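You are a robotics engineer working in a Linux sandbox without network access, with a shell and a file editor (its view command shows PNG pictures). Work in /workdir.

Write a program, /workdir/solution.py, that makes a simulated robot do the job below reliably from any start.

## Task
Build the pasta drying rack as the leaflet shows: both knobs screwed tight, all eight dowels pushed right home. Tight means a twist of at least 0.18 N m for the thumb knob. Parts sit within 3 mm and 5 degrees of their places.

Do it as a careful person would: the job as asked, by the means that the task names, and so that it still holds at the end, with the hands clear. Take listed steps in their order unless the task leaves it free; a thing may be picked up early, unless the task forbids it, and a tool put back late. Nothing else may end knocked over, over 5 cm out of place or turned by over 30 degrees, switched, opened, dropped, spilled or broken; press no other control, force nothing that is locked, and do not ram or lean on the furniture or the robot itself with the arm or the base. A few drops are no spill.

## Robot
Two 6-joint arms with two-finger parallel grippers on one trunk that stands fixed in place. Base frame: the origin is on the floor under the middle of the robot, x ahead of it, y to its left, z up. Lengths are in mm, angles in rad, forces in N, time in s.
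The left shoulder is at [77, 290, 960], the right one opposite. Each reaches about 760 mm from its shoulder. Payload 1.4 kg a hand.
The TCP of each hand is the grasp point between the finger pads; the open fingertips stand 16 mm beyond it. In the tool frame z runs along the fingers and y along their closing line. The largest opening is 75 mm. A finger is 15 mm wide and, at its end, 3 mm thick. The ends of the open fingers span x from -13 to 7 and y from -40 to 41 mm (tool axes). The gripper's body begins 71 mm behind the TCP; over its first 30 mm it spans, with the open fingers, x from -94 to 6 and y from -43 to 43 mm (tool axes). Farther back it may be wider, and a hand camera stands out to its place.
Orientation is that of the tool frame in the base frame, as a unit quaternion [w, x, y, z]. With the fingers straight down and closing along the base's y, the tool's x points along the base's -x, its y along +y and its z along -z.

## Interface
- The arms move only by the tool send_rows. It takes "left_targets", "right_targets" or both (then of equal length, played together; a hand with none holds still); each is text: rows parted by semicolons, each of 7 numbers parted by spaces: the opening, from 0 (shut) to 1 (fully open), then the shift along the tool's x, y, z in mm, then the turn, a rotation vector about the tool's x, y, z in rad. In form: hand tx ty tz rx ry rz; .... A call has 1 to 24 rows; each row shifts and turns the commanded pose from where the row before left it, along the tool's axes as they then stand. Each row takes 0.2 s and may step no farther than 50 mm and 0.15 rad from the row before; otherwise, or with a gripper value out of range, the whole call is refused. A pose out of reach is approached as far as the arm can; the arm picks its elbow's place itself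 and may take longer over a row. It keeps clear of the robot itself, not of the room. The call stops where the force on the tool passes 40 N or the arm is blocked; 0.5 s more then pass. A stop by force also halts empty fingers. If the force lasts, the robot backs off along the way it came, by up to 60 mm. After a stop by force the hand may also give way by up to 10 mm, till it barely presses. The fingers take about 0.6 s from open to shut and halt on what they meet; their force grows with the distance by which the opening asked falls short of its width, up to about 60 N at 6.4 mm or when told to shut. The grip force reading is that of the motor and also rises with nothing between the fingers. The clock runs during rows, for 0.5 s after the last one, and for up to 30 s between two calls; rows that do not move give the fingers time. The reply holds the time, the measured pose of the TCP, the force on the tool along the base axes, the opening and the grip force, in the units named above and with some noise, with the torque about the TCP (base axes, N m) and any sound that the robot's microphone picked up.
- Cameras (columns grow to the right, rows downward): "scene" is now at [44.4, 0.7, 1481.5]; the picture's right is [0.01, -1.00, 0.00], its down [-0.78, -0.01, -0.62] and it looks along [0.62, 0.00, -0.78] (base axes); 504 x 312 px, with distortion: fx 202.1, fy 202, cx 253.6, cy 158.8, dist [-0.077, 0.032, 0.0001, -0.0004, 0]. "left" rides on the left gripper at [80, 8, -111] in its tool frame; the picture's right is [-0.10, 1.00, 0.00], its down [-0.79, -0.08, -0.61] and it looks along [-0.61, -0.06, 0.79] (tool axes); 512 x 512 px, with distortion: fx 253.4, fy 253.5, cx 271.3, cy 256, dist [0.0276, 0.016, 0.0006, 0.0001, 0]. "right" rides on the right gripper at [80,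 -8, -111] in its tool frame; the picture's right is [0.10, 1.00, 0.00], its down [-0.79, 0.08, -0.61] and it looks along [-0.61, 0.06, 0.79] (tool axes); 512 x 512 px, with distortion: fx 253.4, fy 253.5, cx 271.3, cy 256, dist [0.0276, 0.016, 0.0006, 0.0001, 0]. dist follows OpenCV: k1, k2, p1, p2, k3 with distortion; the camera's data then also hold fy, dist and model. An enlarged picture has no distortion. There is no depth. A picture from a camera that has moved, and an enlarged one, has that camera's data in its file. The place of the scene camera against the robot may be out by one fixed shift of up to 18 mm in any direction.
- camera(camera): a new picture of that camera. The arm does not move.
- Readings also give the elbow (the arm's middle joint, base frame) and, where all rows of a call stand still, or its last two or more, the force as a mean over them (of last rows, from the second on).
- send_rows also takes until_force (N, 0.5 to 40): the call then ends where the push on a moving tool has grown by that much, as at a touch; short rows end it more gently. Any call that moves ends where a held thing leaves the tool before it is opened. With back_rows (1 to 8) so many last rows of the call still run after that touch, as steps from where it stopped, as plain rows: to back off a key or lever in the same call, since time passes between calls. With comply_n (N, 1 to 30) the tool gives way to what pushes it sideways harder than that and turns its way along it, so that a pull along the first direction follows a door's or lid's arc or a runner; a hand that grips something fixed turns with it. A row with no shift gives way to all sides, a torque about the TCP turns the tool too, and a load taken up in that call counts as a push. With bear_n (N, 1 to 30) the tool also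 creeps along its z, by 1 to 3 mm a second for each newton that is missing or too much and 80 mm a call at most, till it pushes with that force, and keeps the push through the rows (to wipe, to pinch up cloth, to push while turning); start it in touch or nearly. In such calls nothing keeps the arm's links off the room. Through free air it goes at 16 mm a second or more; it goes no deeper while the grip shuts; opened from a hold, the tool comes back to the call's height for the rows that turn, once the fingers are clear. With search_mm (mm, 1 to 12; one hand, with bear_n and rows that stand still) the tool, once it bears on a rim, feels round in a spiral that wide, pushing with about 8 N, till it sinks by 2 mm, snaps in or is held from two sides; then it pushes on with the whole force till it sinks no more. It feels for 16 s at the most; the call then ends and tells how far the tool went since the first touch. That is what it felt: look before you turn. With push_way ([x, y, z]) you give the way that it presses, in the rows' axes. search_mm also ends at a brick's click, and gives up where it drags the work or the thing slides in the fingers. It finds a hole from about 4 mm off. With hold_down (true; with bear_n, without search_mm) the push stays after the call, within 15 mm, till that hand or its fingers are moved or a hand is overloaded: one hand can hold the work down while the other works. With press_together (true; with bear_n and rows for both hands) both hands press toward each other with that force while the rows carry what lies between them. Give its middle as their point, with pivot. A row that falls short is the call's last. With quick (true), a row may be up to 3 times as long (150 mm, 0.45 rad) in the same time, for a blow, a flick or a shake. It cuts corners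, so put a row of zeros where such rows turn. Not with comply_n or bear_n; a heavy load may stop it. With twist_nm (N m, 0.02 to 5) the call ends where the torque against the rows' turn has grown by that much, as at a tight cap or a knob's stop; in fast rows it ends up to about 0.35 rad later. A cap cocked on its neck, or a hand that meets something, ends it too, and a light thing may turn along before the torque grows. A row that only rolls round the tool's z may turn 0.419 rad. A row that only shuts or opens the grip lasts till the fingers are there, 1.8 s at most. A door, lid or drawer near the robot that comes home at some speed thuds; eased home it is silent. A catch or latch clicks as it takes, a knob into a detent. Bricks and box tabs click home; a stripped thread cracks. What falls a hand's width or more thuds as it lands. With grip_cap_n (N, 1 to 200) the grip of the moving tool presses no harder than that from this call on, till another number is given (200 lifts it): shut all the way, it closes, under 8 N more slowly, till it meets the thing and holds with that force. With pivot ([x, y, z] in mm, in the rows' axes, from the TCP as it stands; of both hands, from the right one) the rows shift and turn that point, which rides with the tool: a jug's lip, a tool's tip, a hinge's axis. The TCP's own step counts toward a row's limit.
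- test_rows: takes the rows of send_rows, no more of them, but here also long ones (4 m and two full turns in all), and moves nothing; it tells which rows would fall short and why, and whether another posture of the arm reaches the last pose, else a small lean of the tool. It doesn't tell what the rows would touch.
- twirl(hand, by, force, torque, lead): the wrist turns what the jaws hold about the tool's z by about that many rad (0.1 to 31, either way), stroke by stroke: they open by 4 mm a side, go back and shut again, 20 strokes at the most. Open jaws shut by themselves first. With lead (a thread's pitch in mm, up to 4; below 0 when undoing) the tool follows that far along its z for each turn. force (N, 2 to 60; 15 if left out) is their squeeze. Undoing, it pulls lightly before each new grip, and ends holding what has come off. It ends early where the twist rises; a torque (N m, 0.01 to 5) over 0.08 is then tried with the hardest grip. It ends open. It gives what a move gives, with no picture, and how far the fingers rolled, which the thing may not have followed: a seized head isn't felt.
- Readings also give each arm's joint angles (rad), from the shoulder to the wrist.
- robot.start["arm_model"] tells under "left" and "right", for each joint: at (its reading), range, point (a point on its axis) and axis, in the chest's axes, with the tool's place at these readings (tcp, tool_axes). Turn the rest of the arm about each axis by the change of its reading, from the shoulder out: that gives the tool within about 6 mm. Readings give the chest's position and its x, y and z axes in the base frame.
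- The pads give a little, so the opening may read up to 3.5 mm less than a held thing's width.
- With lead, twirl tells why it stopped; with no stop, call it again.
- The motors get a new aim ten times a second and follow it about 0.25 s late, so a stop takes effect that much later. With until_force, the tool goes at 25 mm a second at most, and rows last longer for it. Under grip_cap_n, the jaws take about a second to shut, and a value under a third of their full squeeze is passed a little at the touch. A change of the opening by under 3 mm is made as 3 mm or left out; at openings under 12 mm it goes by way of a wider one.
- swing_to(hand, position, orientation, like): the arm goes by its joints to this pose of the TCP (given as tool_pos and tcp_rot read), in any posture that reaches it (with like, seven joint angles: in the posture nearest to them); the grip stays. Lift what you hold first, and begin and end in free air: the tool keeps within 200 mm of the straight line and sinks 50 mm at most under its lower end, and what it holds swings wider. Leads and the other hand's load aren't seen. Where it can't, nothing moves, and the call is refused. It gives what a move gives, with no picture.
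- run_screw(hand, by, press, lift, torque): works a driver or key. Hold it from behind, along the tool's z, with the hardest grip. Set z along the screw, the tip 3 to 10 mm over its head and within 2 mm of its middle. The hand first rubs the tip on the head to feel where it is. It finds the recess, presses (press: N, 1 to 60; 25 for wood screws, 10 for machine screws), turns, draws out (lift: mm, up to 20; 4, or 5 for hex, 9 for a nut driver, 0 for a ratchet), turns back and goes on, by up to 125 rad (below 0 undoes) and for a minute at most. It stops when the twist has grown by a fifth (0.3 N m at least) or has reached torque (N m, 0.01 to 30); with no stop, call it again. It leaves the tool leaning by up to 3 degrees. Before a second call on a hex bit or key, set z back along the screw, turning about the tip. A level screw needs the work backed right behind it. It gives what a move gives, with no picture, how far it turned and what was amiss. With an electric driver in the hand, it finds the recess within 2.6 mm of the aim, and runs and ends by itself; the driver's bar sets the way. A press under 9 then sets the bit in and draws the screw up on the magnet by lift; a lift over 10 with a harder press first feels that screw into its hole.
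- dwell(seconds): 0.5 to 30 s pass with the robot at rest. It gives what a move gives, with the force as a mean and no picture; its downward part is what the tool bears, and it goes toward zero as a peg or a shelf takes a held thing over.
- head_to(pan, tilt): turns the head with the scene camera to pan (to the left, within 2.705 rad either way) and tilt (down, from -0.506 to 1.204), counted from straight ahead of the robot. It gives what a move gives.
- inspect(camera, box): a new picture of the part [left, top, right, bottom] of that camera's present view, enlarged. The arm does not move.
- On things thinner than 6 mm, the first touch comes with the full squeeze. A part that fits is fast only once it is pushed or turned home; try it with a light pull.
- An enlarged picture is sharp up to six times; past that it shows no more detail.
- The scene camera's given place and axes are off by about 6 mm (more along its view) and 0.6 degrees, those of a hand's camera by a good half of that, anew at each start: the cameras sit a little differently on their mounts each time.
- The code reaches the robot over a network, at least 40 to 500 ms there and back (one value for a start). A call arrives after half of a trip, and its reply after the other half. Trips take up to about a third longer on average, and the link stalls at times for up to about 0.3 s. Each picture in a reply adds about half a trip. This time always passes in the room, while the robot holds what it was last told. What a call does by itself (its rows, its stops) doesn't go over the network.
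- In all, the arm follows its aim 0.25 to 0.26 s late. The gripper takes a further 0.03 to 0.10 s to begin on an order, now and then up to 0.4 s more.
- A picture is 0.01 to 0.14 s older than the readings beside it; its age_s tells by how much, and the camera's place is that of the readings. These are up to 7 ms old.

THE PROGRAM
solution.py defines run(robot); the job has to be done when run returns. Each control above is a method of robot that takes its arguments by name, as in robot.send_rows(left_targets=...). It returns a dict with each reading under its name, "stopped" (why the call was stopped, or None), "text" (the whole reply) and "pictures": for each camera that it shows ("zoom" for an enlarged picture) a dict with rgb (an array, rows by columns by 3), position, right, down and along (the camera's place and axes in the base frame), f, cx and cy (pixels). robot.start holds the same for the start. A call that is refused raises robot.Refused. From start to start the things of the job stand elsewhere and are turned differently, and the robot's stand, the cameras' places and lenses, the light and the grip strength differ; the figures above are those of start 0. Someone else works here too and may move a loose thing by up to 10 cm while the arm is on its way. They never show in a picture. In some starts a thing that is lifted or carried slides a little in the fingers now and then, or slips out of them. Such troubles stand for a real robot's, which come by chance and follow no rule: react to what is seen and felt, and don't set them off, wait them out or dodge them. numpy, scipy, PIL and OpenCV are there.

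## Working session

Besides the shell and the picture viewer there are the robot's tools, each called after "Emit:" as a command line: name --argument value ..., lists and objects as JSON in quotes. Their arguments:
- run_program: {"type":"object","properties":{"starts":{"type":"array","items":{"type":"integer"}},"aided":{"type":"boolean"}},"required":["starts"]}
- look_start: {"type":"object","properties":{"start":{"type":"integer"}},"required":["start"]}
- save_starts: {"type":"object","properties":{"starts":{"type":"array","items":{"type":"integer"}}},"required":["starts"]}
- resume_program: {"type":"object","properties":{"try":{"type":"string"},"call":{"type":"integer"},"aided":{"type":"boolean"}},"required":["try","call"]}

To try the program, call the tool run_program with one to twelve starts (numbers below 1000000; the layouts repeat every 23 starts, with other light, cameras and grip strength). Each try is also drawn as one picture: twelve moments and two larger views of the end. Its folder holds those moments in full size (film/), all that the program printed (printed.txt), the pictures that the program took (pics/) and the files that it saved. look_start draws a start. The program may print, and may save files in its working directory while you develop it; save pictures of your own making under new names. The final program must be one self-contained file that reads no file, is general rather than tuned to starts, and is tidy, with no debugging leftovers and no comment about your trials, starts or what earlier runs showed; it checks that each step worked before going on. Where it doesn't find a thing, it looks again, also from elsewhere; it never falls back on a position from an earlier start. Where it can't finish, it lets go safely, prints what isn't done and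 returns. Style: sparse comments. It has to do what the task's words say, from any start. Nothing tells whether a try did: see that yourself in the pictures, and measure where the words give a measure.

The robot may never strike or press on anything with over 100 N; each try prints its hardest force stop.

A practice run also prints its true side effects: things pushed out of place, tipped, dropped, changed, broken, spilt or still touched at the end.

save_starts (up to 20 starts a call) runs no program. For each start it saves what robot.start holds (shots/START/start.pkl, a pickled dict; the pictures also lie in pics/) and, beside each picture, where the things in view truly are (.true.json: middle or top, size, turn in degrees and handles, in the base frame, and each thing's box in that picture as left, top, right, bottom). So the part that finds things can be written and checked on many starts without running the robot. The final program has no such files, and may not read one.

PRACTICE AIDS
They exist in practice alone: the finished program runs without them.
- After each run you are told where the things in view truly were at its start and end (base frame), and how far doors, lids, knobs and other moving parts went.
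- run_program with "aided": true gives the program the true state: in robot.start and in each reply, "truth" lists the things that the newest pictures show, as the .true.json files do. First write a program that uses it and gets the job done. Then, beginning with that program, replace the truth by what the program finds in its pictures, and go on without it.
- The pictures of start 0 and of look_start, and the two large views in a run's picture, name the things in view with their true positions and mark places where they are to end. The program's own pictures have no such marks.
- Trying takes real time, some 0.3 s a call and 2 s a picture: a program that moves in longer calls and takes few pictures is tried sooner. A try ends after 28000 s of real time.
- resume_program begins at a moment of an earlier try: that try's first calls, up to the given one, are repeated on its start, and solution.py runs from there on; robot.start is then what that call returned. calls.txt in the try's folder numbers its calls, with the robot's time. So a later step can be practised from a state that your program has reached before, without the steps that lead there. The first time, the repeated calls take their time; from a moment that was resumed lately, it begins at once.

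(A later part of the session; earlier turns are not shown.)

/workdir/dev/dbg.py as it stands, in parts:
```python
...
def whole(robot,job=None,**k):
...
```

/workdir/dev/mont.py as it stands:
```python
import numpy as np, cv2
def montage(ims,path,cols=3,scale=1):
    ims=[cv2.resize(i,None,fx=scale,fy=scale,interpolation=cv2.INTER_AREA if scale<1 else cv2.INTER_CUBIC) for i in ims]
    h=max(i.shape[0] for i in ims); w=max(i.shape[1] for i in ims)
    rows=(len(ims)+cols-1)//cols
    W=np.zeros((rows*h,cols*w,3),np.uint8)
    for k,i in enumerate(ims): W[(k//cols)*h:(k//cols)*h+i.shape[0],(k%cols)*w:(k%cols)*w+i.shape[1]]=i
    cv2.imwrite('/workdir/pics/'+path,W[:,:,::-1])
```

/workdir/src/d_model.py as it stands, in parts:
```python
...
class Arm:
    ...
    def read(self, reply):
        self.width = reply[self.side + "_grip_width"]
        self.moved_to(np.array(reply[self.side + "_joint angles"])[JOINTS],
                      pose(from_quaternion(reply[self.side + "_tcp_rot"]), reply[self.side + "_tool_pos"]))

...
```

```bash
cd /workdir/src; cat k_build.py; cat ../dev/dbg.py; cat ../dev/ed.py
```

```text
from j_feed import *

POST_SEAT = FOOT[2] / 2 - TENON
BEAM_SEAT = shift(0, 0, POST_SEAT + POST_TOP + BEAM[2] / 2)
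BEST_PLACE = np.array([415.0, 0.0])
FIRM_TWIST = 0.33

POST_GRIPS = [(abs(pitch - 35) / 300, pose(tool_axes(0, pitch * DEG), (-3, 0, 142))) for pitch in (35, 27, 18, 8)]
BEAM_GRIPS = [(abs(pitch - 52) / 300 + abs(x + 5) / 300, pose(tool_axes(0, pitch * DEG), (x, 0, 6)))
              for pitch in (52, 46, 40, 58, 64) for x in (-5, -25, 15, 35)]
KNOB_GRIPS = [(abs(pitch - 50) / 400, corner_at(tool_axes(0, pitch * DEG), EZ * 3)) for pitch in (50, 44, 38, 56)]
DOWEL_GRIPS = [(abs(pitch - 75) / 300 + (10 - deep) / 60, corner_at(tool_axes(0, pitch * DEG), -EZ * deep))
               for pitch in (75, 65, 85) for deep in (10, 3.5)]


class Builder(Handler):
    """The steps of the leaflet."""

    def __init__(self, robot):
        super().__init__(robot)
        self.origins, self.seats, self.wound, self.tight = {}, {}, {}, set()
        self.feed = self.turning = None

    def bring(self, bodies, symmetries, grips, base, seats, ways=()):
        """Takes up a loose one of the bodies for one of the (cost, seat) choices; returns its feed."""
        bodies = [body for body in bodies if not body.fitted]
        shape = bodies[0].shape
        ways = [shift(-shape.way * out) for out in (shape.depth + HOVER, shape.depth, 0)] + list(ways)
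        goals = [(cost, [base.pose() @ seat @ X for X in ways]) for cost, seat in seats]
        choice = self.plan(bodies, symmetries, grips, goals)
        for arm in (self.left, self.right):
            if choice is None and arm.held:
                self.put_back(arm)
                choice = self.plan(bodies, symmetries, grips, goals)
        if choice is None:
            raise Trouble(f"no {bodies[0].name} lies where a hand can bring it to its place")
        arm, body, symmetry, grip, k = choice
        if arm.held is not body:
            self.take(arm, body, symmetry, grip)
        self.feed = Feed(self, arm, base, seats[k][1], ways)
        return self.feed

    def let_go(self, feed):
        body, out = feed.body, max(feed.distance(), 0)
        self.feed = feed.arm.held = None
        self.grip(feed.arm, body.shape.opening)
        body.fitted, self.seats[body] = True, feed.seat
        self.seat(body, feed.base, out * (out > 2))
        self.draw_back(feed.arm, body.shape.opening)

    def standing_out(self, body, views=None):
        """Measures how far a fitted part is from home."""
        way = body.shape.way
        if views is None:
            views = self.pictures(apply(body.pose(), body.shape.corners), None, 30)
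            self.find_rack(views, body)

        def guess(out):
            self.seat(body, body.parent, out)
            body.loosen(spread(np.abs(way) * 1.2, 0))

        if self.world.fit_best(views, [body], [lambda out=out: guess(out) for out in range(0, 16, 3)], 1.0).get(body, (0, 0))[0] < 0.5:
            self.lose(body)
        out = -(apply(inv(self.seats[body]) @ body.value, body.shape.pivot) - body.shape.pivot) @ way
        print('   standing out', body.name, round(out, 2))
        return out

    def lose(self, body):
        body.attach(self.board)
        body.known = body.fitted = False
        raise Trouble(f"the {body.name} has left its place")

    def better_place(self, arm, seat):
        """Where the arms can work best on the rack, among the places to which the held post can slide the foot."""
        start, (lo, hi) = self.foot.pose(), self.foot.shape.boxes[0]
        others = np.vstack([apply(b.pose(), b.shape.balls()[:, :3]) for b in self.world.bodies
                            if b.known and b.parent is self.board and b is not self.foot])
        apart = lambda X: box_distance(others, X, lo, hi).min()
        cost = lambda X: np.linalg.norm((X[:2, 3] - BEST_PLACE) * (1, 0.6)) + 0.12 * np.linalg.norm(gap(start, X)[0]) \
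            + 3 * abs(heading(X) / DEG) + 0.15 * max(48 - apart(X), 0) ** 2
        targets = [flat(start[:3, 3] + (dx, dy, 0), heading(start) * keep)
                   for dx in range(-220, 61, 10) for dy in range(-140, 141, 10) for keep in (0, 0.3, 0.6, 1)]
        targets = [X for X in targets if self.inside(inv(self.board.pose()) @ X)[0] > 70]
        room = self.room(arm, ignore=[self.foot, arm.held], alone=True)
        for target in sorted(targets, key=cost):
            path = [between(start, target, t) for t in np.linspace(0, 1, 12)]
            Q, margin = arm.ik(np.array([self.hand_for(arm, arm.held, X @ seat) for X in path]))
            if min(map(apart, path)) > min(apart(start) - 2, 20) and margin.min() > 0.03 and room.clearance(Q).min() > 8:
                return target
        return start

    def slide_foot(self, feed):
        arm, post, seat = feed.arm, feed.body, feed.seat
        start, target, trim = self.foot.pose(), self.better_place(arm, seat), np.zeros(4)
        d, w = gap(start, target)
        if np.linalg.norm(d) < 15 and abs(w[2]) < 4 * DEG:
            return
        self.park(self.other(arm))
        count = int(max(np.linalg.norm(d) / 20, abs(w[2]) / 0.1)) + 1
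        for k in range(1, count + 4):
            wanted = between(start, target, min(k / count, 1)) @ seat
            X = shift(trim[:3]) @ wanted @ flat((0, 0, 0), trim[3])
            pull = unit(d) * 1.2 * (k <= count)
            self.play(arm, self.steps(arm.aim, self.aim_for(arm, self.hand_for(arm, post, X), [(pull, post.point())]), 5, 0.03))
            miss, turn = gap(post.pose(), wanted)
            trim += 0.4 * np.r_[miss[:2], 0, turn[2]]
            now = inv(self.board.pose()) @ post.pose() @ inv(seat)
            self.foot.place(self.board, flat(np.r_[now[:2, 3], FOOT[2] / 2], heading(now)), spread((2, 2, 0.1), (0.06, 0.06, 2)))
            if np.linalg.norm(miss) > 15:
                break
        feed.trim[:] = 0
        feed.look(wide=True)

    def set_post(self):
        taken = [self.seats[post][0, 3] for post in self.posts if post.fitted]
        seats = [(0.03 * (x < 0) + 0.02 * abs(quarter), shift(x, 0, POST_SEAT) @ turned(EZ, 90 * quarter))
                 for x in (POST_SPAN, -POST_SPAN) if x not in taken for quarter in (-1, 0, 1)]
        feed = self.bring(self.posts, [turned(EZ, 90 * k) for k in range(4)], POST_GRIPS, self.foot, seats)
        feed.arrive((80, 18, 240), (50, 42, 240))
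        feed.enter()
        feed.press_home(3.0, 1.5)
        self.slide_foot(feed)
        self.let_go(feed)
        self.confirm(feed.body)

    def set_beam(self):
        symmetries = [turned(EZ, a) @ turned(EX, b) for a in (0, 180) for b in (0, 180)]
        feed = self.bring([self.beam], symmetries, BEAM_GRIPS, self.foot, [(0, BEAM_SEAT)])
        feed.arrive((75, -8, 270), (35, -5, 270))
        feed.enter()
        feed.press_home(4.0, 1.5)
        self.let_go(feed)
        self.confirm(self.beam)
        for post in self.posts:
            self.seats[post] = inv(BEAM_SEAT) @ self.seats[post]
            self.seat(post, self.beam)

    def confirm(self, body):
        if self.standing_out(body) < 2:
            body.pin(np.zeros(3), EZ, self.seats[body][2, 3], 0.1)

    def start_knob(self, post):
        """Sets a knob on a stud and turns it till it holds against a pull."""
        turns = [turned(EZ, yaw) for yaw in range(-180, 180, 10)]
        seats = [(0, shift(0, 0, STUD_TOP) @ X) for X in turns]
        feed = self.bring(self.knobs, turns, KNOB_GRIPS, post, seats, [turned(EZ, -25), turned(EZ, -50)])
        arm, knob = feed.arm, feed.body
        feed.arrive((30, 12, 240), (90, 12, 240))
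        for _ in range(5):
            feed.line_up()
            feed.approach(-4.0, 1.5, 0.0, 7.0)
            feed.look()
            print('   knob rests', feed.distance(), feed.aside())
            if np.linalg.norm(feed.aside()) > 2.5:
                continue
            top, X = feed.mouths()[0], shift(feed.aside()) @ arm.pose()
            swing = np.array([turn_about(top, -EZ * a * DEG) @ X for a in range(6, 67, 6)])
            Q, margin = arm.ik(swing)
            free = (margin > 0.03) & (self.room(arm, ignore=[knob]).clearance(Q) > 1)
            swing = swing[:max(np.r_[free, False].argmin(), 4)]
            self.play(arm, [self.aim_for(arm, Y, [(-EZ * 2, top)]) for Y in swing] + [self.aim_for(arm, swing[-1])])
            print('   turned', len(swing) * 6)
            if feed.holds_fast():
                self.wound[knob] = len(swing) * 6 * DEG
                self.let_go(feed)
                return
        raise Trouble("the knob would not take the thread")

    def knob_hand(self, knob, yaw, pitch):
        return corner_at(tool_axes(yaw, pitch), knob.point() + EZ * 4)

    def widest_swing(self, knob):
        """The best (arm, pitch, first heading, last heading) for strokes round a knob."""
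        yaws, swings = np.arange(150, -151, -3) * DEG, []
        for arm in (self.left, self.right):
            room = self.room(arm, ignore=[knob], width=knob.shape.opening, alone=True)
            for pitch in np.array([40, 35, 45, 30, 50]) * DEG:
                good = np.ones(len(yaws), bool)
                for dip, least in ((0, 0.06), (4 * DEG, -1)):
                    Q, margin = arm.ik(np.array([self.knob_hand(knob, yaw, pitch - dip) for yaw in yaws]))
                    good &= (margin > least) & (room.clearance(Q) > 2)
                ends = np.flatnonzero(np.diff(np.r_[0, good, 0])).reshape(-1, 2)
                for first, last in ends:
                    spare = max(last - first - 32, 0) // 2
                    swings.append((last - first - 2 * spare + 0.1 * spare - abs(pitch / DEG - 40) * 0.15, arm, pitch,
                                   yaws[first + spare], yaws[last - 1 - spare]))
        if not swings or max(s[0] for s in swings) < 6:
            raise Trouble("no hand can turn the knob")
        return max(swings, key=lambda swing: swing[0])[1:]

    def look_at_knob(self, arm, knob):
        views = self.pictures([knob.point() + EZ * 25, knob.point() - EZ * 35], [arm.camera], 30)

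        def admit(scale):
            knob.loosen(spread((0.05, 0.05, 0.3), 0))
            self.foot.loosen(NUDGED * scale)

        if self.world.fit_best(views, self.rack(), [lambda: admit(2), lambda: admit(20)]).get(knob, (0, 0))[0] < 0.4:
            raise Trouble("the knob is not where it should be")
        return knob.value[2, 3] - POST_TOP - BEAM[2]

    def twist(self, arm):
        """The hand's twist on a knob, by the motors' torque and by how far the wrist trails its aim."""
        return (self.reply[arm.side + "_moment"][2] - gap(arm.read_pose, arm.aim)[1][2] / DEG * 0.26) / 2

    def screw_down(self, knob):
        arm, pitch, first, last = self.widest_swing(knob)
        print('   swing', arm.side, pitch / DEG, first / DEG, last / DEG)
        hand, opening = lambda yaw: self.knob_hand(knob, yaw, pitch), knob.shape.opening - 4
        yaws, trim, twists = np.linspace(first, last, int((first - last) / 0.12) + 2), np.zeros(3), []
        self.park(self.other(arm))
        self.go(arm, self.stand_off(arm, hand(first)), opening)
        self.look_at_knob(arm, knob)
        self.line(arm, hand(first), 10)
        self.turning = arm
        for stroke in range(150):
            self.settle(arm, hand(first), 3.0)
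            to_go = THREAD_TURNS - self.wound[knob] / (2 * np.pi)
            if stroke % 2 == 0 or to_go < 1.5:
                seen = self.look_at_knob(arm, knob)
                trim += 0.4 * gap(arm.pose(), hand(first))[0]
                print('   stroke', stroke, 'to go', round(to_go, 2), 'gap', round(seen, 2), 'trim', trim)
            if to_go < -2:
                break
            if min(to_go, seen) - (first - last) / (2 * np.pi) > 0.4 and not twists:
                self.grip(arm, 0, [self.aim_for(arm, hand(yaw)) for yaw in yaws[1:]])
            elif self.feel_for_stop(arm, hand, first, last, twists):
                if seen > 2.5:
                    raise Trouble("the knob binds before it is down")
                self.turning = None
                self.draw_back(arm, opening)
                self.tight.add(knob)
                return
            if arm.width < knob.shape.width - 6:
                raise Trouble("the fingers missed the knob")
            self.wound[knob] += first - last
            knob.value[2, 3] -= (first - last) / (2 * np.pi)
            self.grip(arm, opening, [self.aim_for(arm, shift(trim + EZ * 4 * (k > 1)) @ hand(yaws[k])) for k in range(len(yaws) - 1)[::-1]])
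        raise Trouble("the knob does not get tight")

    def feel_for_stop(self, arm, hand, first, last, twists):
        """One stroke in small steps; True once the twist has risen firmly over that of free running."""
        self.grip(arm, 0)
        yaw, rise = first, 0.0
        while yaw > last + 0.01:
            free = np.clip(np.median(twists), 0.03, 0.25) if len(twists) > 5 else 0.12
            yaw = max(yaw - (3.5 if rise > 0.08 or yaw == first else 8) * DEG, last)
            self.line(arm, hand(yaw))
            twists.append(self.twist(arm))
            rise = twists[-1] - free
            print('      yaw %.0f twist %.2f free %.2f' % (yaw / DEG, twists[-1], free), self.reply[arm.side + "_moment"][2])
            if rise > FIRM_TWIST and twists[-2:][0] - free > 0.2 or min(twists[-5:]) - free > 0.25 and len(twists) > 4:
                self.line(arm, hand(yaw + 1.5 * DEG))
                return True
        return False

    def set_knob(self, post):
        if not any(knob.parent is post for knob in self.knobs):
            self.start_knob(post)
        self.screw_down(next(knob for knob in self.knobs if knob.parent is post))

    def dowel_seat(self, x, side, roll=0):
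        return flat((x, side * (BEAM[1] / 2 - HOLE_DEPTH + DOWEL_HALF), 0), -side * np.pi / 2) @ turned(EX, roll)

    def set_dowel(self, x, side):
        rolls = range(-70, 71, 10)
        symmetries = [turned(EZ, a) @ turned(EX, b) for a in (0, 180) for b in range(-180, 180, 10)]
        seats = [(abs(roll) / 1500, self.dowel_seat(x, side, roll)) for roll in rolls]
        near = [dowel for dowel in self.dowels if (inv(self.foot.pose()) @ dowel.pose())[1, 3] * side > 0 and dowel.known and not dowel.fitted]
        self.reseat()
        feed = self.bring(near or self.dowels, symmetries, DOWEL_GRIPS, self.beam, seats)
        self.park(self.other(feed.arm))
        feed.arrive()
        feed.enter(0)
        feed.press_home(0.5, 1.2)
        self.let_go(feed)
        self.standing_out(feed.body)
VERBOSE=False
import re,sys,pickle,time,os,glob,traceback; sys.path.insert(0,'/workdir/src')
import importlib
last=sorted(glob.glob('/workdir/src/[a-z]_*.py'))[-1]
globals().update({k:v for k,v in vars(importlib.import_module(os.path.basename(last)[:-3])).items() if not k.startswith('__')})
from mont import montage
np.set_printoptions(precision=2,suppress=True,linewidth=200)
def overlay(w,view,bodies=None):
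    bodies=[b for b in bodies or w.bodies if b.known and b.shape.colour]
    im=view.rgb.astype(np.uint8).copy()
    s=w.matches(view,bodies,3)
    for u,o,st,sg in zip(s['uv'],s['offset'],s['strength'],s['sigma']):
        ok=st>.2 and abs(o)<0.8+1.3*sg
        cv2.circle(im,tuple((u*16).astype(int).tolist()),14,(0,255,0) if ok else (255,0,255),-1,cv2.LINE_AA,4)
    return im
CENTRE={'post':(0,0,112),'knob':(0,0,8.5),'board':(0,0,2)}
def compare(job,names=None):
    out=[]
    for b in job.world.bodies:
        if not b.shape.colour or not b.known or (names and b.name not in names): continue
        c=b.point(*CENTRE.get(b.name,(0,0,0)))
        ts=[t for t in job.truth.values() if t['name'].endswith(b.name)]
        if ts:
            t=min(ts,key=lambda t:np.linalg.norm(c-t['centre']))
            out.append('%s %s'%(b.name,np.round(c-t['centre'],1)))
    print('  est-true:',' '.join(out))
def watch(job,pics=True,fits=True):
    """Logs fits, calls and overlays of a job."""
    job.truth={}; job.count=0; job.nfit=0; t0=time.time()
    os.makedirs('ov',exist_ok=True)
    fit=job.world.fit; call=job.call
    def call2(name,**k):
        r=call(name,**k); job.count+=1
        if r.get('truth') is not None and 'pictures' in r and r['pictures']:
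            if job.truth_clock!=job.reply['clock']: job.truth={}
            job.truth_clock=job.reply['clock']
            for t in r['truth']: job.truth[t['name'],tuple(t['centre'])]=t
        if any(w in r.get('text','') for w in ('thud','click','crack','sound')): print('  [%d] HEARD'%job.count,[l for l in r['text'].split('\n') if any(w in l for w in ('thud','click','crack','sound'))])
        if r.get('stopped'): print('  [%d] STOPPED'%job.count,r['stopped'])
        if name in ('send_rows','swing_to'):
            odd=[l for l in r['text'].split('\n') if l.strip() and not l.startswith(('left_','right_','chest','head','clock','truth'))]
            a=job.world.arms[k.get('hand') or ('left' if 'left_targets' in k else 'right')]
            d,w=gap(a.read_pose,a.aim)
            if VERBOSE or any(re.search('short|reach|limit|clear|block|stop',l) for l in odd) or np.linalg.norm(d)>16: print('  [%d] TEXT'%job.count,a.side,'lag',d.round(1),(w/DEG).round(1),'q',a.q.round(2),odd)
        return r
    def fit2(views,bodies=None,*a):
        t=time.time(); rep=fit(views,bodies,*a); job.nfit+=1
        if fits: print('  fit%d [%d] %s t=%.0f (%.1fs) s=%.1f'%(job.nfit,job.count,'+'.join(v.camera.name[0]+'%.0f'%(v.f[0]/250) for v in views),job.reply['clock'],time.time()-t,job.world.surprise),' '.join('%s:%.2f/%d'%(b.name[:2],a,n) for b,(a,n) in rep.items() if n>2))
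        if pics:
            for i,v in enumerate(views): cv2.imwrite('ov/%03d_%d.jpg'%(job.nfit,i),overlay(job.world,v,bodies)[:,:,::-1],[1,92])
        return rep
    job.truth_clock=-1; job.call=call2; job.world.fit=fit2; job.world.surprise=0
def arms(job):
    for a in (job.left,job.right):
        sd=np.sqrt(np.diag(job.world.filter.P))
        print('  ',a.side,a.value[:3],a.value[3:14]/DEG,'sd',sd[a.index][:3],sd[a.index][3:14]/DEG,'cam',a.camera.value[:3,3],sd[a.camera.index][:3],a.camera.cast)
def save(job,name):
    """Checkpoint for resume_program."""
    d={k:v for k,v in job.__dict__.items() if k not in ('robot','call')}
    fit=job.world.__dict__.pop('fit')
    os.makedirs('/workdir/ck',exist_ok=True)
    pickle.dump(d,open('/workdir/ck/%s.pkl'%name,'wb'))
    job.world.fit=fit
    print('CHECKPOINT',name,'call',job.count,'t',job.reply['clock'])
def load(cls,robot,name,**k):
    job=cls.__new__(cls); job.__dict__.update(pickle.load(open('/workdir/ck/%s.pkl'%name,'rb'))); job.robot=robot
    c,n=job.count,job.nfit
    print('LOADED',name,'call',c,'t',job.reply['clock'],'robot t',robot.start.get('clock'))
    watch(job,**k); job.count,job.nfit=c,n
    return job
def st(job,a,tag=''):
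    r=job.reply
    print('  [%d] %s pos'%(job.count,tag),a.pose()[:3,3],'lag',gap(a.read_pose,a.aim)[0],gap(a.read_pose,a.aim)[1]/DEG,'F',job.force(a),'M',r[a.side+'_moment'],'w',a.width,r[a.side+'_finger_force'])
def say(job):
    print('   >>',' | '.join(l for l in job.reply['text'].split('\n') if not l.startswith(('left_','right_','chest','head'))))
def tofile():
    sys.stdout=open('log.txt','w',buffering=1)
def steps(job):
    """Logs each step with a checkpoint before it."""
    def wrap_step(name):
        method=getattr(type(job),name)
        def step(*a):
            own={k:job.__dict__.pop(k) for k in STEPS}
            d={k:v for k,v in job.__dict__.items() if k not in ('robot','call','feed','cpu')}
            fit=job.world.__dict__.pop('fit'); pickle.dump(d,open('ck%d.pkl'%job.count,'wb')); job.world.fit=fit
            job.__dict__.update(own)
            print('STEP',name,[x for x in a if not isinstance(x,Body)],'call',job.count,'t %.0f'%job.reply['clock'],'real %.0f'%(time.time()-T0))
            try: return method(job,*a)
            except Trouble:
                print('   at',' < '.join('%s:%d'%(f.name,f.lineno) for f in traceback.extract_tb(sys.exc_info()[2])[::-1][:5]),'call',job.count); raise
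        return step
    T0=time.time()
    for name in STEPS: setattr(job,name,wrap_step(name))
STEPS=('set_post','set_beam','set_knob','set_dowel','recover')
def resume(robot,run,call,**k):
    job=Job.__new__(Job); job.__dict__.update(pickle.load(open(glob.glob('/workdir/runs/%s*/ck%d.pkl'%(run,call))[0],'rb'))); job.robot=robot; job.feed=None
    for b in job.world.bodies:
        if b.shape is not None: b.shape=type(b.shape)()
    for p in job.posts:
        if job.beam.fitted and p.parent is job.foot: job.seats[p]=inv(BEAM_SEAT)@job.seats[p]; job.seat(p,job.beam)
    c,n=job.count,job.nfit
    print('LOADED call',c,'t',job.reply['clock'],'robot t',robot.start.get('clock'))
    watch(job,**k); job.count,job.nfit=c,n; steps(job)
    return job
def whole(robot,job=None,**k):
    tofile(); trace()
    try:
        if job is None:
            job=Job(robot); watch(job,**k); steps(job); job.prepare(); compare(job); arms(job)
        else: job=job()
        job.build(); print('FINISHED call',job.count,'t',job.reply['clock'])
    except Exception: traceback.print_exc(file=sys.stdout)
    sys.stdout.flush(); sys.stdout=sys.__stdout__
    print(''.join(l for l in open('log.txt') if l.startswith(('TROUBLE','FINISHED','Traceback')) or 'STOPPED' in l or 'Error' in l))
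def fs(f,tag=''):
    a=f.arm; j=f.job
    print('  [%d] %s out %.1f dist %.1f aside'%(j.count,tag,f.out,f.distance()),f.aside().round(1),'ang',(f.miss()[1]/DEG).round(1),'trim',f.trim[:3].round(1),(f.trim[3:]/DEG).round(1),'F',j.force(a),'w %.1f'%a.width)
def trace():
    lk=Feed.look
    def look(self,*a,**k):
        try: lk(self,*a,**k)
        finally:
            print('   look dist %.1f aside'%self.distance(),self.aside().round(1),'doubt %.2f'%self.doubt(),'in hand',self.body.value[:3,3].round(1),(rotvec(self.body.value[:3,:3])/DEG).round(1))
    Feed.look=look
    mv=Feed.move
    def move(self,out,force=0.0,*a,**k):
        r=mv(self,out,force,*a,**k); fs(self,'F%g'%force); return r
    Feed.move=move
def truth(job,names):
    job.view(job.world.head); compare(job,names)
    print('  true:',[(t['name'][-5:],t['centre'],t['yaw'],t['tilt']) for t in job.truth.values() if t['name'].split()[-1] in names])
def sub(f,a,b,n=1):
    f=f if '/' in f else __import__('glob').glob('/workdir/src/%s_*.py'%f)[0]
    s=open(f).read(); assert a in s,(f,a); open(f,'w').write(s.replace(a,b,n))
```

```bash
cd /workdir; cp -r src bak/src_0945; cat > dev/build.py <<'EOF'
import glob,re,sys,ast
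DOC='''"""Builds the pasta drying rack: two posts, the beam, two knobs, then four dowels from each side."""\n'''
out=[]
for f in sorted(glob.glob('/workdir/src/[a-z]_*.py')):
    s=open(f).read()
    s=re.sub(r'^from [a-z]_\w+ import \*\n','',s,flags=re.M)
    s=re.sub(r"^ *print\('(   |TROUBLE).*\n",'',s,flags=re.M)
    out.append(s.strip('\n'))
s=DOC+'\n\n\n'.join(out)+'\n'
ast.parse(s)
open(sys.argv[1] if len(sys.argv)>1 else '/workdir/solution.py','w').write(s)
print(len(s.split('\n')),'lines;',[l.strip() for l in s.split('\n') if 'print(' in l])
EOF
cat > dev/driver.txt <<'EOF'
import sys; sys.path.insert(0,'/workdir/dev')
from dbg import *
def run(robot): whole(robot)
EOF
python3 dev/build.py /tmp/sol.py; ls runs | tail -20; for s in 4 11 15; do echo == $s; grep "STEP\|TROUBLE\|   at \|standing\|FINISHED" runs/045_start$s*/log.txt; done
```

```text
2187 lines; ['print("Not done:", trouble)']
038_start7
039_start14
040_start14
041_start14
042_start7
043_start7
044_start1
044_start12
044_start2
044_start4
044_start5
044_start7
045_start1
045_start11
045_start13
045_start15
045_start4
045_start6
045_start7
045_start8
== 4
STEP set_post [] call 41 t 67 real 56
   standing out post 0.18
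STEP set_post [] call 118 t 152 real 126
   standing out post 0.06
STEP set_beam [] call 190 t 222 real 184
   standing out beam 0.93
STEP set_knob [] call 275 t 312 real 272
   at look:63 < look:121 < arrive:87 < start_knob:148 < set_knob:259 call 301
TROUBLE the post is not where it should be
STEP recover [] call 301 t 347 real 297
STEP set_knob [] call 308 t 359 real 306
STEP set_knob [] call 478 t 664 real 526
STEP set_dowel [63.0, 1] call 636 t 946 real 730
   standing out dowel 1.26
STEP set_dowel [21.0, 1] call 719 t 1036 real 812
   at press_home:166 < set_dowel:275 < step:88 call 818
TROUBLE the dowel would not go home
STEP recover [] call 818 t 1154 real 930
STEP set_dowel [21.0, 1] call 833 t 1168 real 943
   standing out dowel 1.34
STEP set_dowel [-21.0, 1] call 925 t 1265 real 1046
   standing out dowel 0.76
STEP set_dowel [-63.0, 1] call 1001 t 1350 real 1121
   standing out dowel 0.56
STEP set_dowel [63.0, -1] call 1055 t 1412 real 1180
   standing out dowel 0.89
STEP set_dowel [21.0, -1] call 1132 t 1491 real 1249
   standing out dowel -0.15
STEP set_dowel [-21.0, -1] call 1185 t 1546 real 1295
   standing out dowel 0.6
STEP set_dowel [-63.0, -1] call 1260 t 1631 real 1368
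   standing out dowel 0.63
FINISHED call 1315 t 1694.5
== 11
STEP set_post [] call 41 t 60 real 53
   standing out post -0.14
STEP set_post [] call 118 t 134 real 121
   standing out post 0.4
STEP set_beam [] call 184 t 188 real 169
   standing out beam 0.07
STEP set_knob [] call 270 t 263 real 249
STEP set_knob [] call 466 t 574 real 483
STEP set_dowel [63.0, 1] call 623 t 829 real 677
   standing out dowel 0.9
STEP set_dowel [21.0, 1] call 722 t 910 real 749
   standing out dowel -0.11
STEP set_dowel [-21.0, 1] call 800 t 975 real 814
   standing out dowel 1.68
STEP set_dowel [-63.0, 1] call 854 t 1021 real 864
   standing out dowel 0.83
STEP set_dowel [63.0, -1] call 906 t 1067 real 906
   standing out dowel 0.79
STEP set_dowel [21.0, -1] call 984 t 1138 real 974
   standing out dowel 0.16
STEP set_dowel [-21.0, -1] call 1037 t 1190 real 1023
   standing out dowel 0.67
STEP set_dowel [-63.0, -1] call 1092 t 1244 real 1080
   standing out dowel -0.06
FINISHED call 1149 t 1303.0
== 15
STEP set_post [] call 41 t 63 real 52
   standing out post 1.17
STEP set_post [] call 115 t 139 real 117
   at take:73 < bring:39 < set_post:118 < step:88 call 118
TROUBLE the post is not where it was
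STEP recover [] call 118 t 144 real 121
STEP set_post [] call 123 t 150 real 127
   standing out post 0.03
STEP set_beam [] call 186 t 209 real 173
   standing out beam 0.39
STEP set_knob [] call 269 t 284 real 255
STEP set_knob [] call 464 t 604 real 484
STEP set_dowel [63.0, 1] call 625 t 878 real 687
   standing out dowel 0.97
STEP set_dowel [21.0, 1] call 679 t 927 real 728
   standing out dowel 1.92
STEP set_dowel [-21.0, 1] call 756 t 996 real 794
   standing out dowel 1.02
STEP set_dowel [-63.0, 1] call 810 t 1047 real 849
   standing out dowel 1.1
STEP set_dowel [63.0, -1] call 914 t 1148 real 940
   standing out dowel 1.08
STEP set_dowel [21.0, -1] call 991 t 1220 real 1005
   standing out dowel 6.13
STEP set_dowel [-21.0, -1] call 1045 t 1277 real 1058
   standing out dowel 0.62
STEP set_dowel [-63.0, -1] call 1122 t 1354 real 1132
   standing out dowel 0.79
FINISHED call 1180 t 1418.3
```

```bash
cd /workdir; ls runs/045_start15 | head -30; cat runs/045_start15/printed.txt | tail -40; cat runs/045_start11/printed.txt | tail -40; grep -v "F0 out\|sighting" runs/045_start11/log.txt | sed -n '/STEP set_knob/,/STEP set_dowel/p' | grep -v "  fit" | cut -c1-200 | head -150
```

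```text
calls.txt
ck1045.pkl
ck1122.pkl
ck115.pkl
ck118.pkl
ck123.pkl
ck186.pkl
ck269.pkl
ck41.pkl
ck464.pkl
ck625.pkl
ck679.pkl
ck756.pkl
ck810.pkl
ck914.pkl
ck991.pkl
film
film.png
log.txt
ov
pics
printed.txt
solution.py
TROUBLE the post is not where it was
FINISHED call 1180 t 1418.3

FINISHED call 1149 t 1303.0

STEP set_knob [] call 270 t 263 real 249
   plan right knob [ 397.14 -128.31  751.81] 16 2 23 0.12
   look dist 28.7 aside [ 0.1  0.7 -0. ] doubt 0.60 in hand [ 7.6 -0.  18.3] [  -0.  -128.1   -0.3]
   look dist 28.6 aside [-0.1  0.8 -0. ] doubt 0.46 in hand [ 7.7 -0.  18.3] [  -0.1 -127.8   -0.3]
   look dist 28.8 aside [-0.6  0.9 -0. ] doubt 0.47 in hand [ 7.7 -0.  18.3] [  -0.  -127.8   -0.3]
   look dist 7.3 aside [-0.4  0.6 -0. ] doubt 0.45 in hand [ 7.7 -0.  18.3] [  -0.  -127.8   -0.3]
   look dist -0.3 aside [-0.5 -0.6  0. ] doubt 0.78 in hand [ 7.4  0.  18.3] [  -0.2 -126.4   -0.4]
   knob rests -0.3005474969737575 [-0.49 -0.57  0.  ]
   turned 36
   pull: hand rose 4.26 from 0.04 risen -0.36 aim [-0.19  0.35 14.99]
   swing right 29.999999999999996 81.0 18.0
   stroke 0 to go 5.4 gap 5.56 trim [-0.36  0.26 -0.71]
   stroke 2 to go 5.05 gap 5.21 trim [-0.77  0.08 -0.83]
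   stroke 4 to go 4.7 gap 4.87 trim [-0.6  -0.22 -0.92]
   stroke 6 to go 4.35 gap 4.56 trim [-0.12 -0.78 -1.06]
   stroke 8 to go 4.0 gap 4.21 trim [ 0.39 -0.86 -0.99]
   stroke 10 to go 3.65 gap 3.82 trim [ 0.64 -1.53 -1.28]
   stroke 12 to go 3.3 gap 3.49 trim [-0.04 -1.4  -1.45]
   stroke 14 to go 2.95 gap 3.16 trim [ 0.26 -1.57 -1.78]
   stroke 16 to go 2.6 gap 2.79 trim [ 0.91 -1.69 -1.63]
   stroke 18 to go 2.25 gap 2.43 trim [ 1.25 -1.85 -1.69]
   stroke 20 to go 1.9 gap 2.09 trim [ 1.24 -1.9  -1.68]
   stroke 22 to go 1.55 gap 1.79 trim [ 1.07 -1.93 -2.04]
   stroke 23 to go 1.38 gap 1.59 trim [ 1.41 -1.55 -1.9 ]
   stroke 24 to go 1.2 gap 1.41 trim [ 0.86 -1.66 -1.9 ]
   stroke 25 to go 1.03 gap 1.33 trim [ 1.1  -1.41 -1.45]
   stroke 26 to go 0.85 gap 1.14 trim [ 1.13 -1.39 -1.86]
   stroke 27 to go 0.68 gap 0.92 trim [ 1.03 -1.84 -2.15]
   stroke 28 to go 0.5 gap 0.72 trim [ 1.31 -1.8  -2.14]
      yaw 78 twist 0.13 free 0.12 0.15
      yaw 70 twist 0.06 free 0.12 -0.02
      yaw 62 twist 0.13 free 0.12 0.1
      yaw 54 twist 0.12 free 0.12 0.1
      yaw 46 twist 0.13 free 0.12 0.12
      yaw 38 twist 0.09 free 0.12 0.04
      yaw 30 twist 0.15 free 0.13 0.11
      yaw 22 twist 0.16 free 0.13 0.13
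      yaw 18 twist 0.13 free 0.13 0.13
   stroke 29 to go 0.33 gap 0.68 trim [ 1.4  -1.35 -1.63]
      yaw 78 twist 0.10 free 0.13 0.09
      yaw 70 twist 0.11 free 0.13 0.08
      yaw 62 twist 0.08 free 0.13 0.09
      yaw 54 twist 0.11 free 0.13 0.11
      yaw 46 twist 0.09 free 0.12 0.08
      yaw 38 twist 0.12 free 0.12 0.12
      yaw 30 twist 0.11 free 0.12 0.13
      yaw 22 twist 0.08 free 0.12 0.13
      yaw 18 twist 0.09 free 0.11 0.08
   stroke 30 to go 0.15 gap 0.44 trim [ 1.05 -1.27 -1.29]
      yaw 78 twist 0.08 free 0.11 0.09
      yaw 70 twist 0.13 free 0.11 0.14
      yaw 62 twist 0.11 free 0.11 0.13
      yaw 54 twist 0.07 free 0.11 0.09
      yaw 46 twist 0.12 free 0.11 0.09
      yaw 38 twist 0.09 free 0.11 0.13
      yaw 30 twist 0.12 free 0.11 0.13
      yaw 22 twist 0.06 free 0.11 0.09
      yaw 18 twist 0.07 free 0.11 0.12
   stroke 31 to go -0.02 gap 0.25 trim [ 1.35 -1.47 -1.46]
      yaw 78 twist 0.11 free 0.11 0.09
      yaw 70 twist 0.09 free 0.11 0.11
      yaw 62 twist 0.12 free 0.11 0.16
      yaw 54 twist 0.16 free 0.11 0.22
      yaw 46 twist 0.29 free 0.11 0.32
      yaw 42 twist 0.35 free 0.11 0.37
      yaw 39 twist 0.41 free 0.11 0.44
      yaw 35 twist 0.46 free 0.11 0.46
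STEP set_knob [] call 466 t 574 real 483
   plan right knob [ 554.28 -163.28  751.89] 17 0 24 0.14
   look dist 28.8 aside [-4.9 -1.8 -0. ] doubt 0.55 in hand [ 7.9  0.1 18.6] [   0.1 -139.6    0.2]
   look dist 28.7 aside [-4.8 -1.9 -0. ] doubt 0.43 in hand [ 8.   0.1 18.5] [   0.1 -139.4    0.4]
   look dist 28.7 aside [-4.6 -1.9 -0. ] doubt 0.44 in hand [ 8.   0.1 18.4] [   0.2 -139.4    0.4]
   look dist 8.8 aside [-0.1 -0.2 -0. ] doubt 0.40 in hand [ 7.9  0.1 18.5] [   0.2 -139.4    0.5]
   look dist -0.5 aside [-0.6 -0.   0. ] doubt 0.56 in hand [ 8.1  0.2 18.3] [   0.2 -137.6    0.5]
   knob rests -0.514675548503147 [-0.56 -0.04  0.  ]
   turned 66
   pull: hand rose 2.51 from -0.43 risen -0.6 aim [0.12 0.29 7.64]
   swing right 40.0 90.0 -6.0
   stroke 0 to go 5.32 gap 5.32 trim [-0.76  0.41 -0.51]
   stroke 2 to go 4.78 gap 4.78 trim [ 0.02 -0.81 -0.42]
   stroke 4 to go 4.25 gap 4.18 trim [ 0.81 -1.17 -0.21]
   stroke 6 to go 3.72 gap 3.7 trim [ 0.65 -1.6  -0.16]
   stroke 8 to go 3.18 gap 3.27 trim [ 0.76 -1.46 -0.22]
   stroke 10 to go 2.65 gap 2.77 trim [ 0.99 -1.46 -0.27]
   stroke 12 to go 2.12 gap 2.14 trim [ 1.22 -1.35 -0.29]
   stroke 14 to go 1.58 gap 1.59 trim [ 1.43 -1.42 -0.31]
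   stroke 15 to go 1.32 gap 1.33 trim [ 1.22 -1.52 -0.44]
   stroke 16 to go 1.05 gap 1.05 trim [ 1.22 -1.38 -0.38]
   stroke 17 to go 0.78 gap 0.77 trim [ 1.1  -1.46 -0.33]
   stroke 18 to go 0.52 gap 0.54 trim [ 0.77 -1.42 -0.3 ]
      yaw 86 twist 0.12 free 0.12 0.05
      yaw 78 twist 0.11 free 0.12 0.06
      yaw 70 twist 0.16 free 0.12 0.09
      yaw 63 twist 0.16 free 0.12 0.07
      yaw 55 twist 0.14 free 0.12 0.06
      yaw 47 twist 0.13 free 0.12 0.13
      yaw 39 twist 0.08 free 0.13 0.02
      yaw 31 twist 0.14 free 0.13 0.15
      yaw 23 twist 0.10 free 0.13 0.12
      yaw 15 twist 0.15 free 0.13 0.11
      yaw 7 twist 0.19 free 0.13 0.13
      yaw -1 twist 0.11 free 0.14 0.12
      yaw -6 twist 0.07 free 0.13 0.09
   stroke 19 to go 0.25 gap 0.22 trim [ 0.84 -1.56 -0.33]
      yaw 86 twist 0.11 free 0.13 0.07
      yaw 78 twist 0.11 free 0.13 0.07
      yaw 70 twist 0.11 free 0.12 0.1
      yaw 63 twist 0.15 free 0.12 0.09
      yaw 55 twist 0.10 free 0.12 0.05
      yaw 47 twist 0.14 free 0.12 0.1
      yaw 39 twist 0.08 free 0.12 0.05
      yaw 31 twist 0.16 free 0.12 0.14
      yaw 23 twist 0.18 free 0.12 0.16
      yaw 15 twist 0.16 free 0.13 0.15
      yaw 7 twist 0.23 free 0.13 0.25
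      yaw 3 twist 0.21 free 0.13 0.19
      yaw -5 twist 0.28 free 0.14 0.25
      yaw -6 twist 0.21 free 0.14 0.18
   stroke 20 to go -0.02 gap 0.06 trim [ 1.03 -1.36 -0.3 ]
      yaw 86 twist 0.26 free 0.14 0.21
      yaw 83 twist 0.19 free 0.14 0.18
      yaw 75 twist 0.30 free 0.14 0.26
      yaw 72 twist 0.38 free 0.15 0.3
      yaw 68 twist 0.42 free 0.15 0.36
      yaw 64 twist 0.50 free 0.15 0.39
STEP set_dowel [63.0, 1] call 623 t 829 real 677
```

```bash
cd /workdir; grep -B14 -A3 "at look:63" runs/045_start4/log.txt | cut -c1-220; echo; grep -B8 "standing out dowel 6.13" runs/045_start15/log.txt | cut -c1-220; echo; grep -h "slipped" runs/04*/log.txt | sort | uniq -c; grep -B12 -A25 "slipped" runs/044*/log.txt | cut -c1-200 | head -70; head -c 900 shots/3/pics/000_scene.true.json
```

```text
  fit206 [292] s5+r3+l6 t=338 (0.1s) s=1.0 kn:0.97/127
  fit207 [292] s5+r3+l6 t=338 (0.1s) s=0.5 kn:0.96/127
  fit208 [292] s5+r3+l6 t=338 (0.1s) s=0.3 kn:0.94/127
   look dist 29.5 aside [-0.5  5.9  0. ] doubt 0.63 in hand [10.6 -0.1 17. ] [  -0.6 -127.2   -0.3]
  fit209 [296] s5+r3+r2+l4 t=338 (0.3s) s=1.1 be:0.96/464 po:0.63/29
  fit210 [296] s5+r3+r2+l4 t=338 (0.3s) s=1.1 be:0.96/464 po:0.63/29
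  fit211 [296] s5+r3+r2+l4 t=338 (0.3s) s=1.0 be:0.97/464 po:0.63/29
  fit212 [296] s5+r3+r2+l4 t=338 (0.1s) s=0.2 kn:0.97/177
  fit213 [296] s5+r3+r2+l4 t=338 (0.1s) s=0.5 kn:0.95/150
   look dist 29.5 aside [-0.3  5.9  0. ] doubt 0.47 in hand [10.8 -0.1 16.8] [  -0.7 -127.1   -0.3]
  fit214 [301] s5+r3+r2+l4 t=347 (0.7s) s=0.8 be:0.96/455 po:0.38/30
  fit215 [301] s5+r3+r2+l4 t=347 (0.4s) s=0.8 be:0.96/456 po:0.32/30
  fit216 [301] s5+r3+r2+l4 t=347 (0.4s) s=0.8 be:0.96/456 po:0.38/30
   look dist 29.6 aside [-0.4  5.6  0. ] doubt 0.51 in hand [10.8 -0.1 16.8] [  -0.7 -127.1   -0.3]
   at look:63 < look:121 < arrive:87 < start_knob:148 < set_knob:259 call 301
TROUBLE the post is not where it should be
STEP recover [] call 301 t 347 real 297
  fit217 [308] s3+s3+s3 t=359 (0.2s) s=1.7 fo:0.99/171 be:1.00/122 po:1.00/23

  fit586 [1045] r1+s5 t=1277 (0.2s) s=4.1 fo:0.96/131 be:0.97/187 po:0.98/64 po:0.95/45 kn:0.96/21 kn:0.95/51
  fit587 [1045] r1+s5 t=1277 (0.3s) s=1.7 fo:0.96/130 be:0.98/187 po:0.98/64 po:0.94/46 kn:0.96/20 kn:0.96/51
  fit588 [1045] r1+s5 t=1277 (0.1s) s=1.0 do:0.89/76
  fit589 [1045] r1+s5 t=1277 (0.1s) s=1.0 do:0.80/79
  fit590 [1045] r1+s5 t=1277 (0.1s) s=1.9 do:0.90/81
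  fit591 [1045] r1+s5 t=1277 (0.1s) s=1.1 do:0.79/84
  fit592 [1045] r1+s5 t=1277 (0.2s) s=1.1 do:0.76/86
  fit593 [1045] r1+s5 t=1277 (0.1s) s=1.2 do:0.80/84
   standing out dowel 6.13

      1 TROUBLE the beam slipped out of the fingers
runs/044_start12/log.txt-  fit101 [163] l4+r3+s6 t=217 (0.6s) s=1.2 po:0.98/303 fo:0.97/357
runs/044_start12/log.txt-   look dist 0.3 aside [-0.2 -0.1  0. ] doubt 0.20 in hand [117.3  -0.4  81.8] [  -0.2 -124.6   -0.2]
runs/044_start12/log.txt-  fit102 [169] l2+r1+s5 t=223 (0.3s) s=1.4 fo:0.98/273 po:0.96/312
runs/044_start12/log.txt-  fit103 [169] l2+r1+s5 t=223 (0.3s) s=1.2 fo:0.98/273 po:0.96/312
runs/044_start12/log.txt-   standing out post 0.28
runs/044_start12/log.txt-STEP set_beam [] call 169 t 223 real 177
runs/044_start12/log.txt-   plan left beam [478.79 140.45 766.02] 0 0 0 0.15
runs/044_start12/log.txt-  fit104 [172] l1+s4 t=229 (0.5s) s=2.3 bo:0.94/63 fo:1.00/153 be:0.98/187 po:1.00/100 po:1.00/46
runs/044_start12/log.txt-  fit105 [172] l1+s4 t=229 (0.4s) s=1.7 bo:0.94/63 fo:0.99/153 be:0.99/188 po:0.99/100 po:1.00/46
runs/044_start12/log.txt-  [177] STOPPED stopped in row 6 (left hand): the held thing left the tool; the commanded pose is now the measured one
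runs/044_start12/log.txt-  [177] TEXT left lag [0.5 0.5 6.9] [ 0.1 -0.2  0.2] q [0.44 0.51 1.95 0.12 1.9  0.48] ["left joints allow a turn about the tool's z of: [2.618, -1.571]", 'stopped in row 6 (l
runs/044_start12/log.txt-   at mind_grips:148 < play:137 < line:181 < take:88 < bring:39 call 177
runs/044_start12/log.txt:TROUBLE the beam slipped out of the fingers
runs/044_start12/log.txt-STEP recover [] call 177 t 238 real 184
runs/044_start12/log.txt-  fit106 [185] s2+s2+s2 t=249 (0.5s) s=0.5 fo:1.00/162 po:1.00/25 po:1.00/61
runs/044_start12/log.txt-  fit107 [185] s2+s2+s2 t=249 (0.2s) s=0.4 fo:0.99/158 po:1.00/25 po:1.00/61
runs/044_start12/log.txt-  fit108 [185] s2+s2+s2 t=249 (0.1s) s=0.1 do:0.87/61
runs/044_start12/log.txt-  fit109 [185] s2+s2+s2 t=249 (0.1s) s=0.1 do:0.88/58
runs/044_start12/log.txt-  fit110 [185] s2+s2+s2 t=249 (0.1s) s=0.1 do:0.89/63
runs/044_start12/log.txt-  fit111 [185] s2+s2+s2 t=249 (0.1s) s=0.1 do:0.89/63
runs/044_start12/log.txt-  fit112 [185] s2+s2+s2 t=249 (0.1s) s=0.2 do:0.87/63
runs/044_start12/log.txt-  fit113 [185] s2+s2+s2 t=249 (0.1s) s=0.1 do:0.89/61
runs/044_start12/log.txt-  fit114 [185] s2+s2+s2 t=249 (0.1s) s=0.1 do:0.92/61
runs/044_start12/log.txt-  fit115 [185] s2+s2+s2 t=249 (0.1s) s=0.1 do:0.92/61
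runs/044_start12/log.txt-  fit116 [185] s2+s2+s2 t=249 (0.1s) s=0.1 do:0.95/58
runs/044_start12/log.txt-  fit117 [185] s2+s2+s2 t=249 (0.1s) s=0.3 do:0.95/58
runs/044_start12/log.txt-  fit118 [185] s2+s2+s2 t=249 (0.1s) s=0.0 do:0.87/58
runs/044_start12/log.txt-  fit119 [185] s2+s2+s2 t=249 (0.1s) s=0.1 do:0.88/58
runs/044_start12/log.txt-  fit120 [185] s2+s2+s2 t=249 (0.1s) s=0.1 do:0.88/58
runs/044_start12/log.txt-  fit121 [185] s2+s2+s2 t=249 (0.1s) s=0.1 do:0.88/58
runs/044_start12/log.txt-  fit122 [185] s2+s2+s2 t=249 (0.1s) s=0.1 do:0.91/57
runs/044_start12/log.txt-  fit123 [185] s2+s2+s2 t=249 (0.1s) s=0.1 do:0.91/57
runs/044_start12/log.txt-  fit124 [185] s2+s2+s2 t=249 (0.1s) s=0.0 kn:0.89/41
runs/044_start12/log.txt-  fit125 [185] s2+s2+s2 t=249 (0.1s) s=0.0 kn:0.91/41
runs/044_start12/log.txt-  fit126 [185] s2+s2+s2 t=249 (0.1s) s=0.0 kn:0.93/44
runs/044_start12/log.txt-  fit127 [185] s2+s2+s2 t=249 (0.1s) s=0.1 kn:0.93/44
runs/044_start12/log.txt-  fit128 [185] s2+s2+s2 t=249 (0.2s) s=1.1 be:0.96/224
runs/044_start12/log.txt-  fit129 [185] s2+s2+s2 t=249 (0.1s) s=2.1 be:0.46/218
{"time_s": 0.0, "things": [{"name": "pasta rack foot", "centre": [479.0, 9.0, 762.0], "size": [120.0, 250.0, 20.0], "yaw": 91.0, "tilt": 0, "foot_top_z": [752.0, 772.0], "box": [242, 107, 282, 175]}, {"name": "pasta rack post", "centre": [528.0, -114.0, 864.0], "size": [24.0, 24.0, 224.0], "yaw": -91.0, "tilt": 0, "foot_top_z": [752.0, 976.0], "box": [296, 80, 313, 129]}, {"name": "pasta rack post", "centre": [527.0, -194.0, 864.0], "size": [24.0, 24.0, 224.0], "yaw": -91.0, "tilt": 0, "foot_top_z": [752.0, 976.0]}, {"name": "pasta rack beam", "centre": [473.0, 132.0, 767.0], "size": [44.0, 240.0, 30.0], "yaw": -83.0, "tilt": 0, "foot_top_z": [752.0, 782.0], "box": [217, 106, 233, 174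]}, {"name": "drying dowel", "centre": [320.0, 319.0, 766.0], "size": [12.0, 12.0, 150.0], "yaw": 179.0, "tilt": 90, "foot_top_z": [760.0, 772.0], "box": [134, 176, 183, 183]}, {"name": "drying dowel", "cent
```

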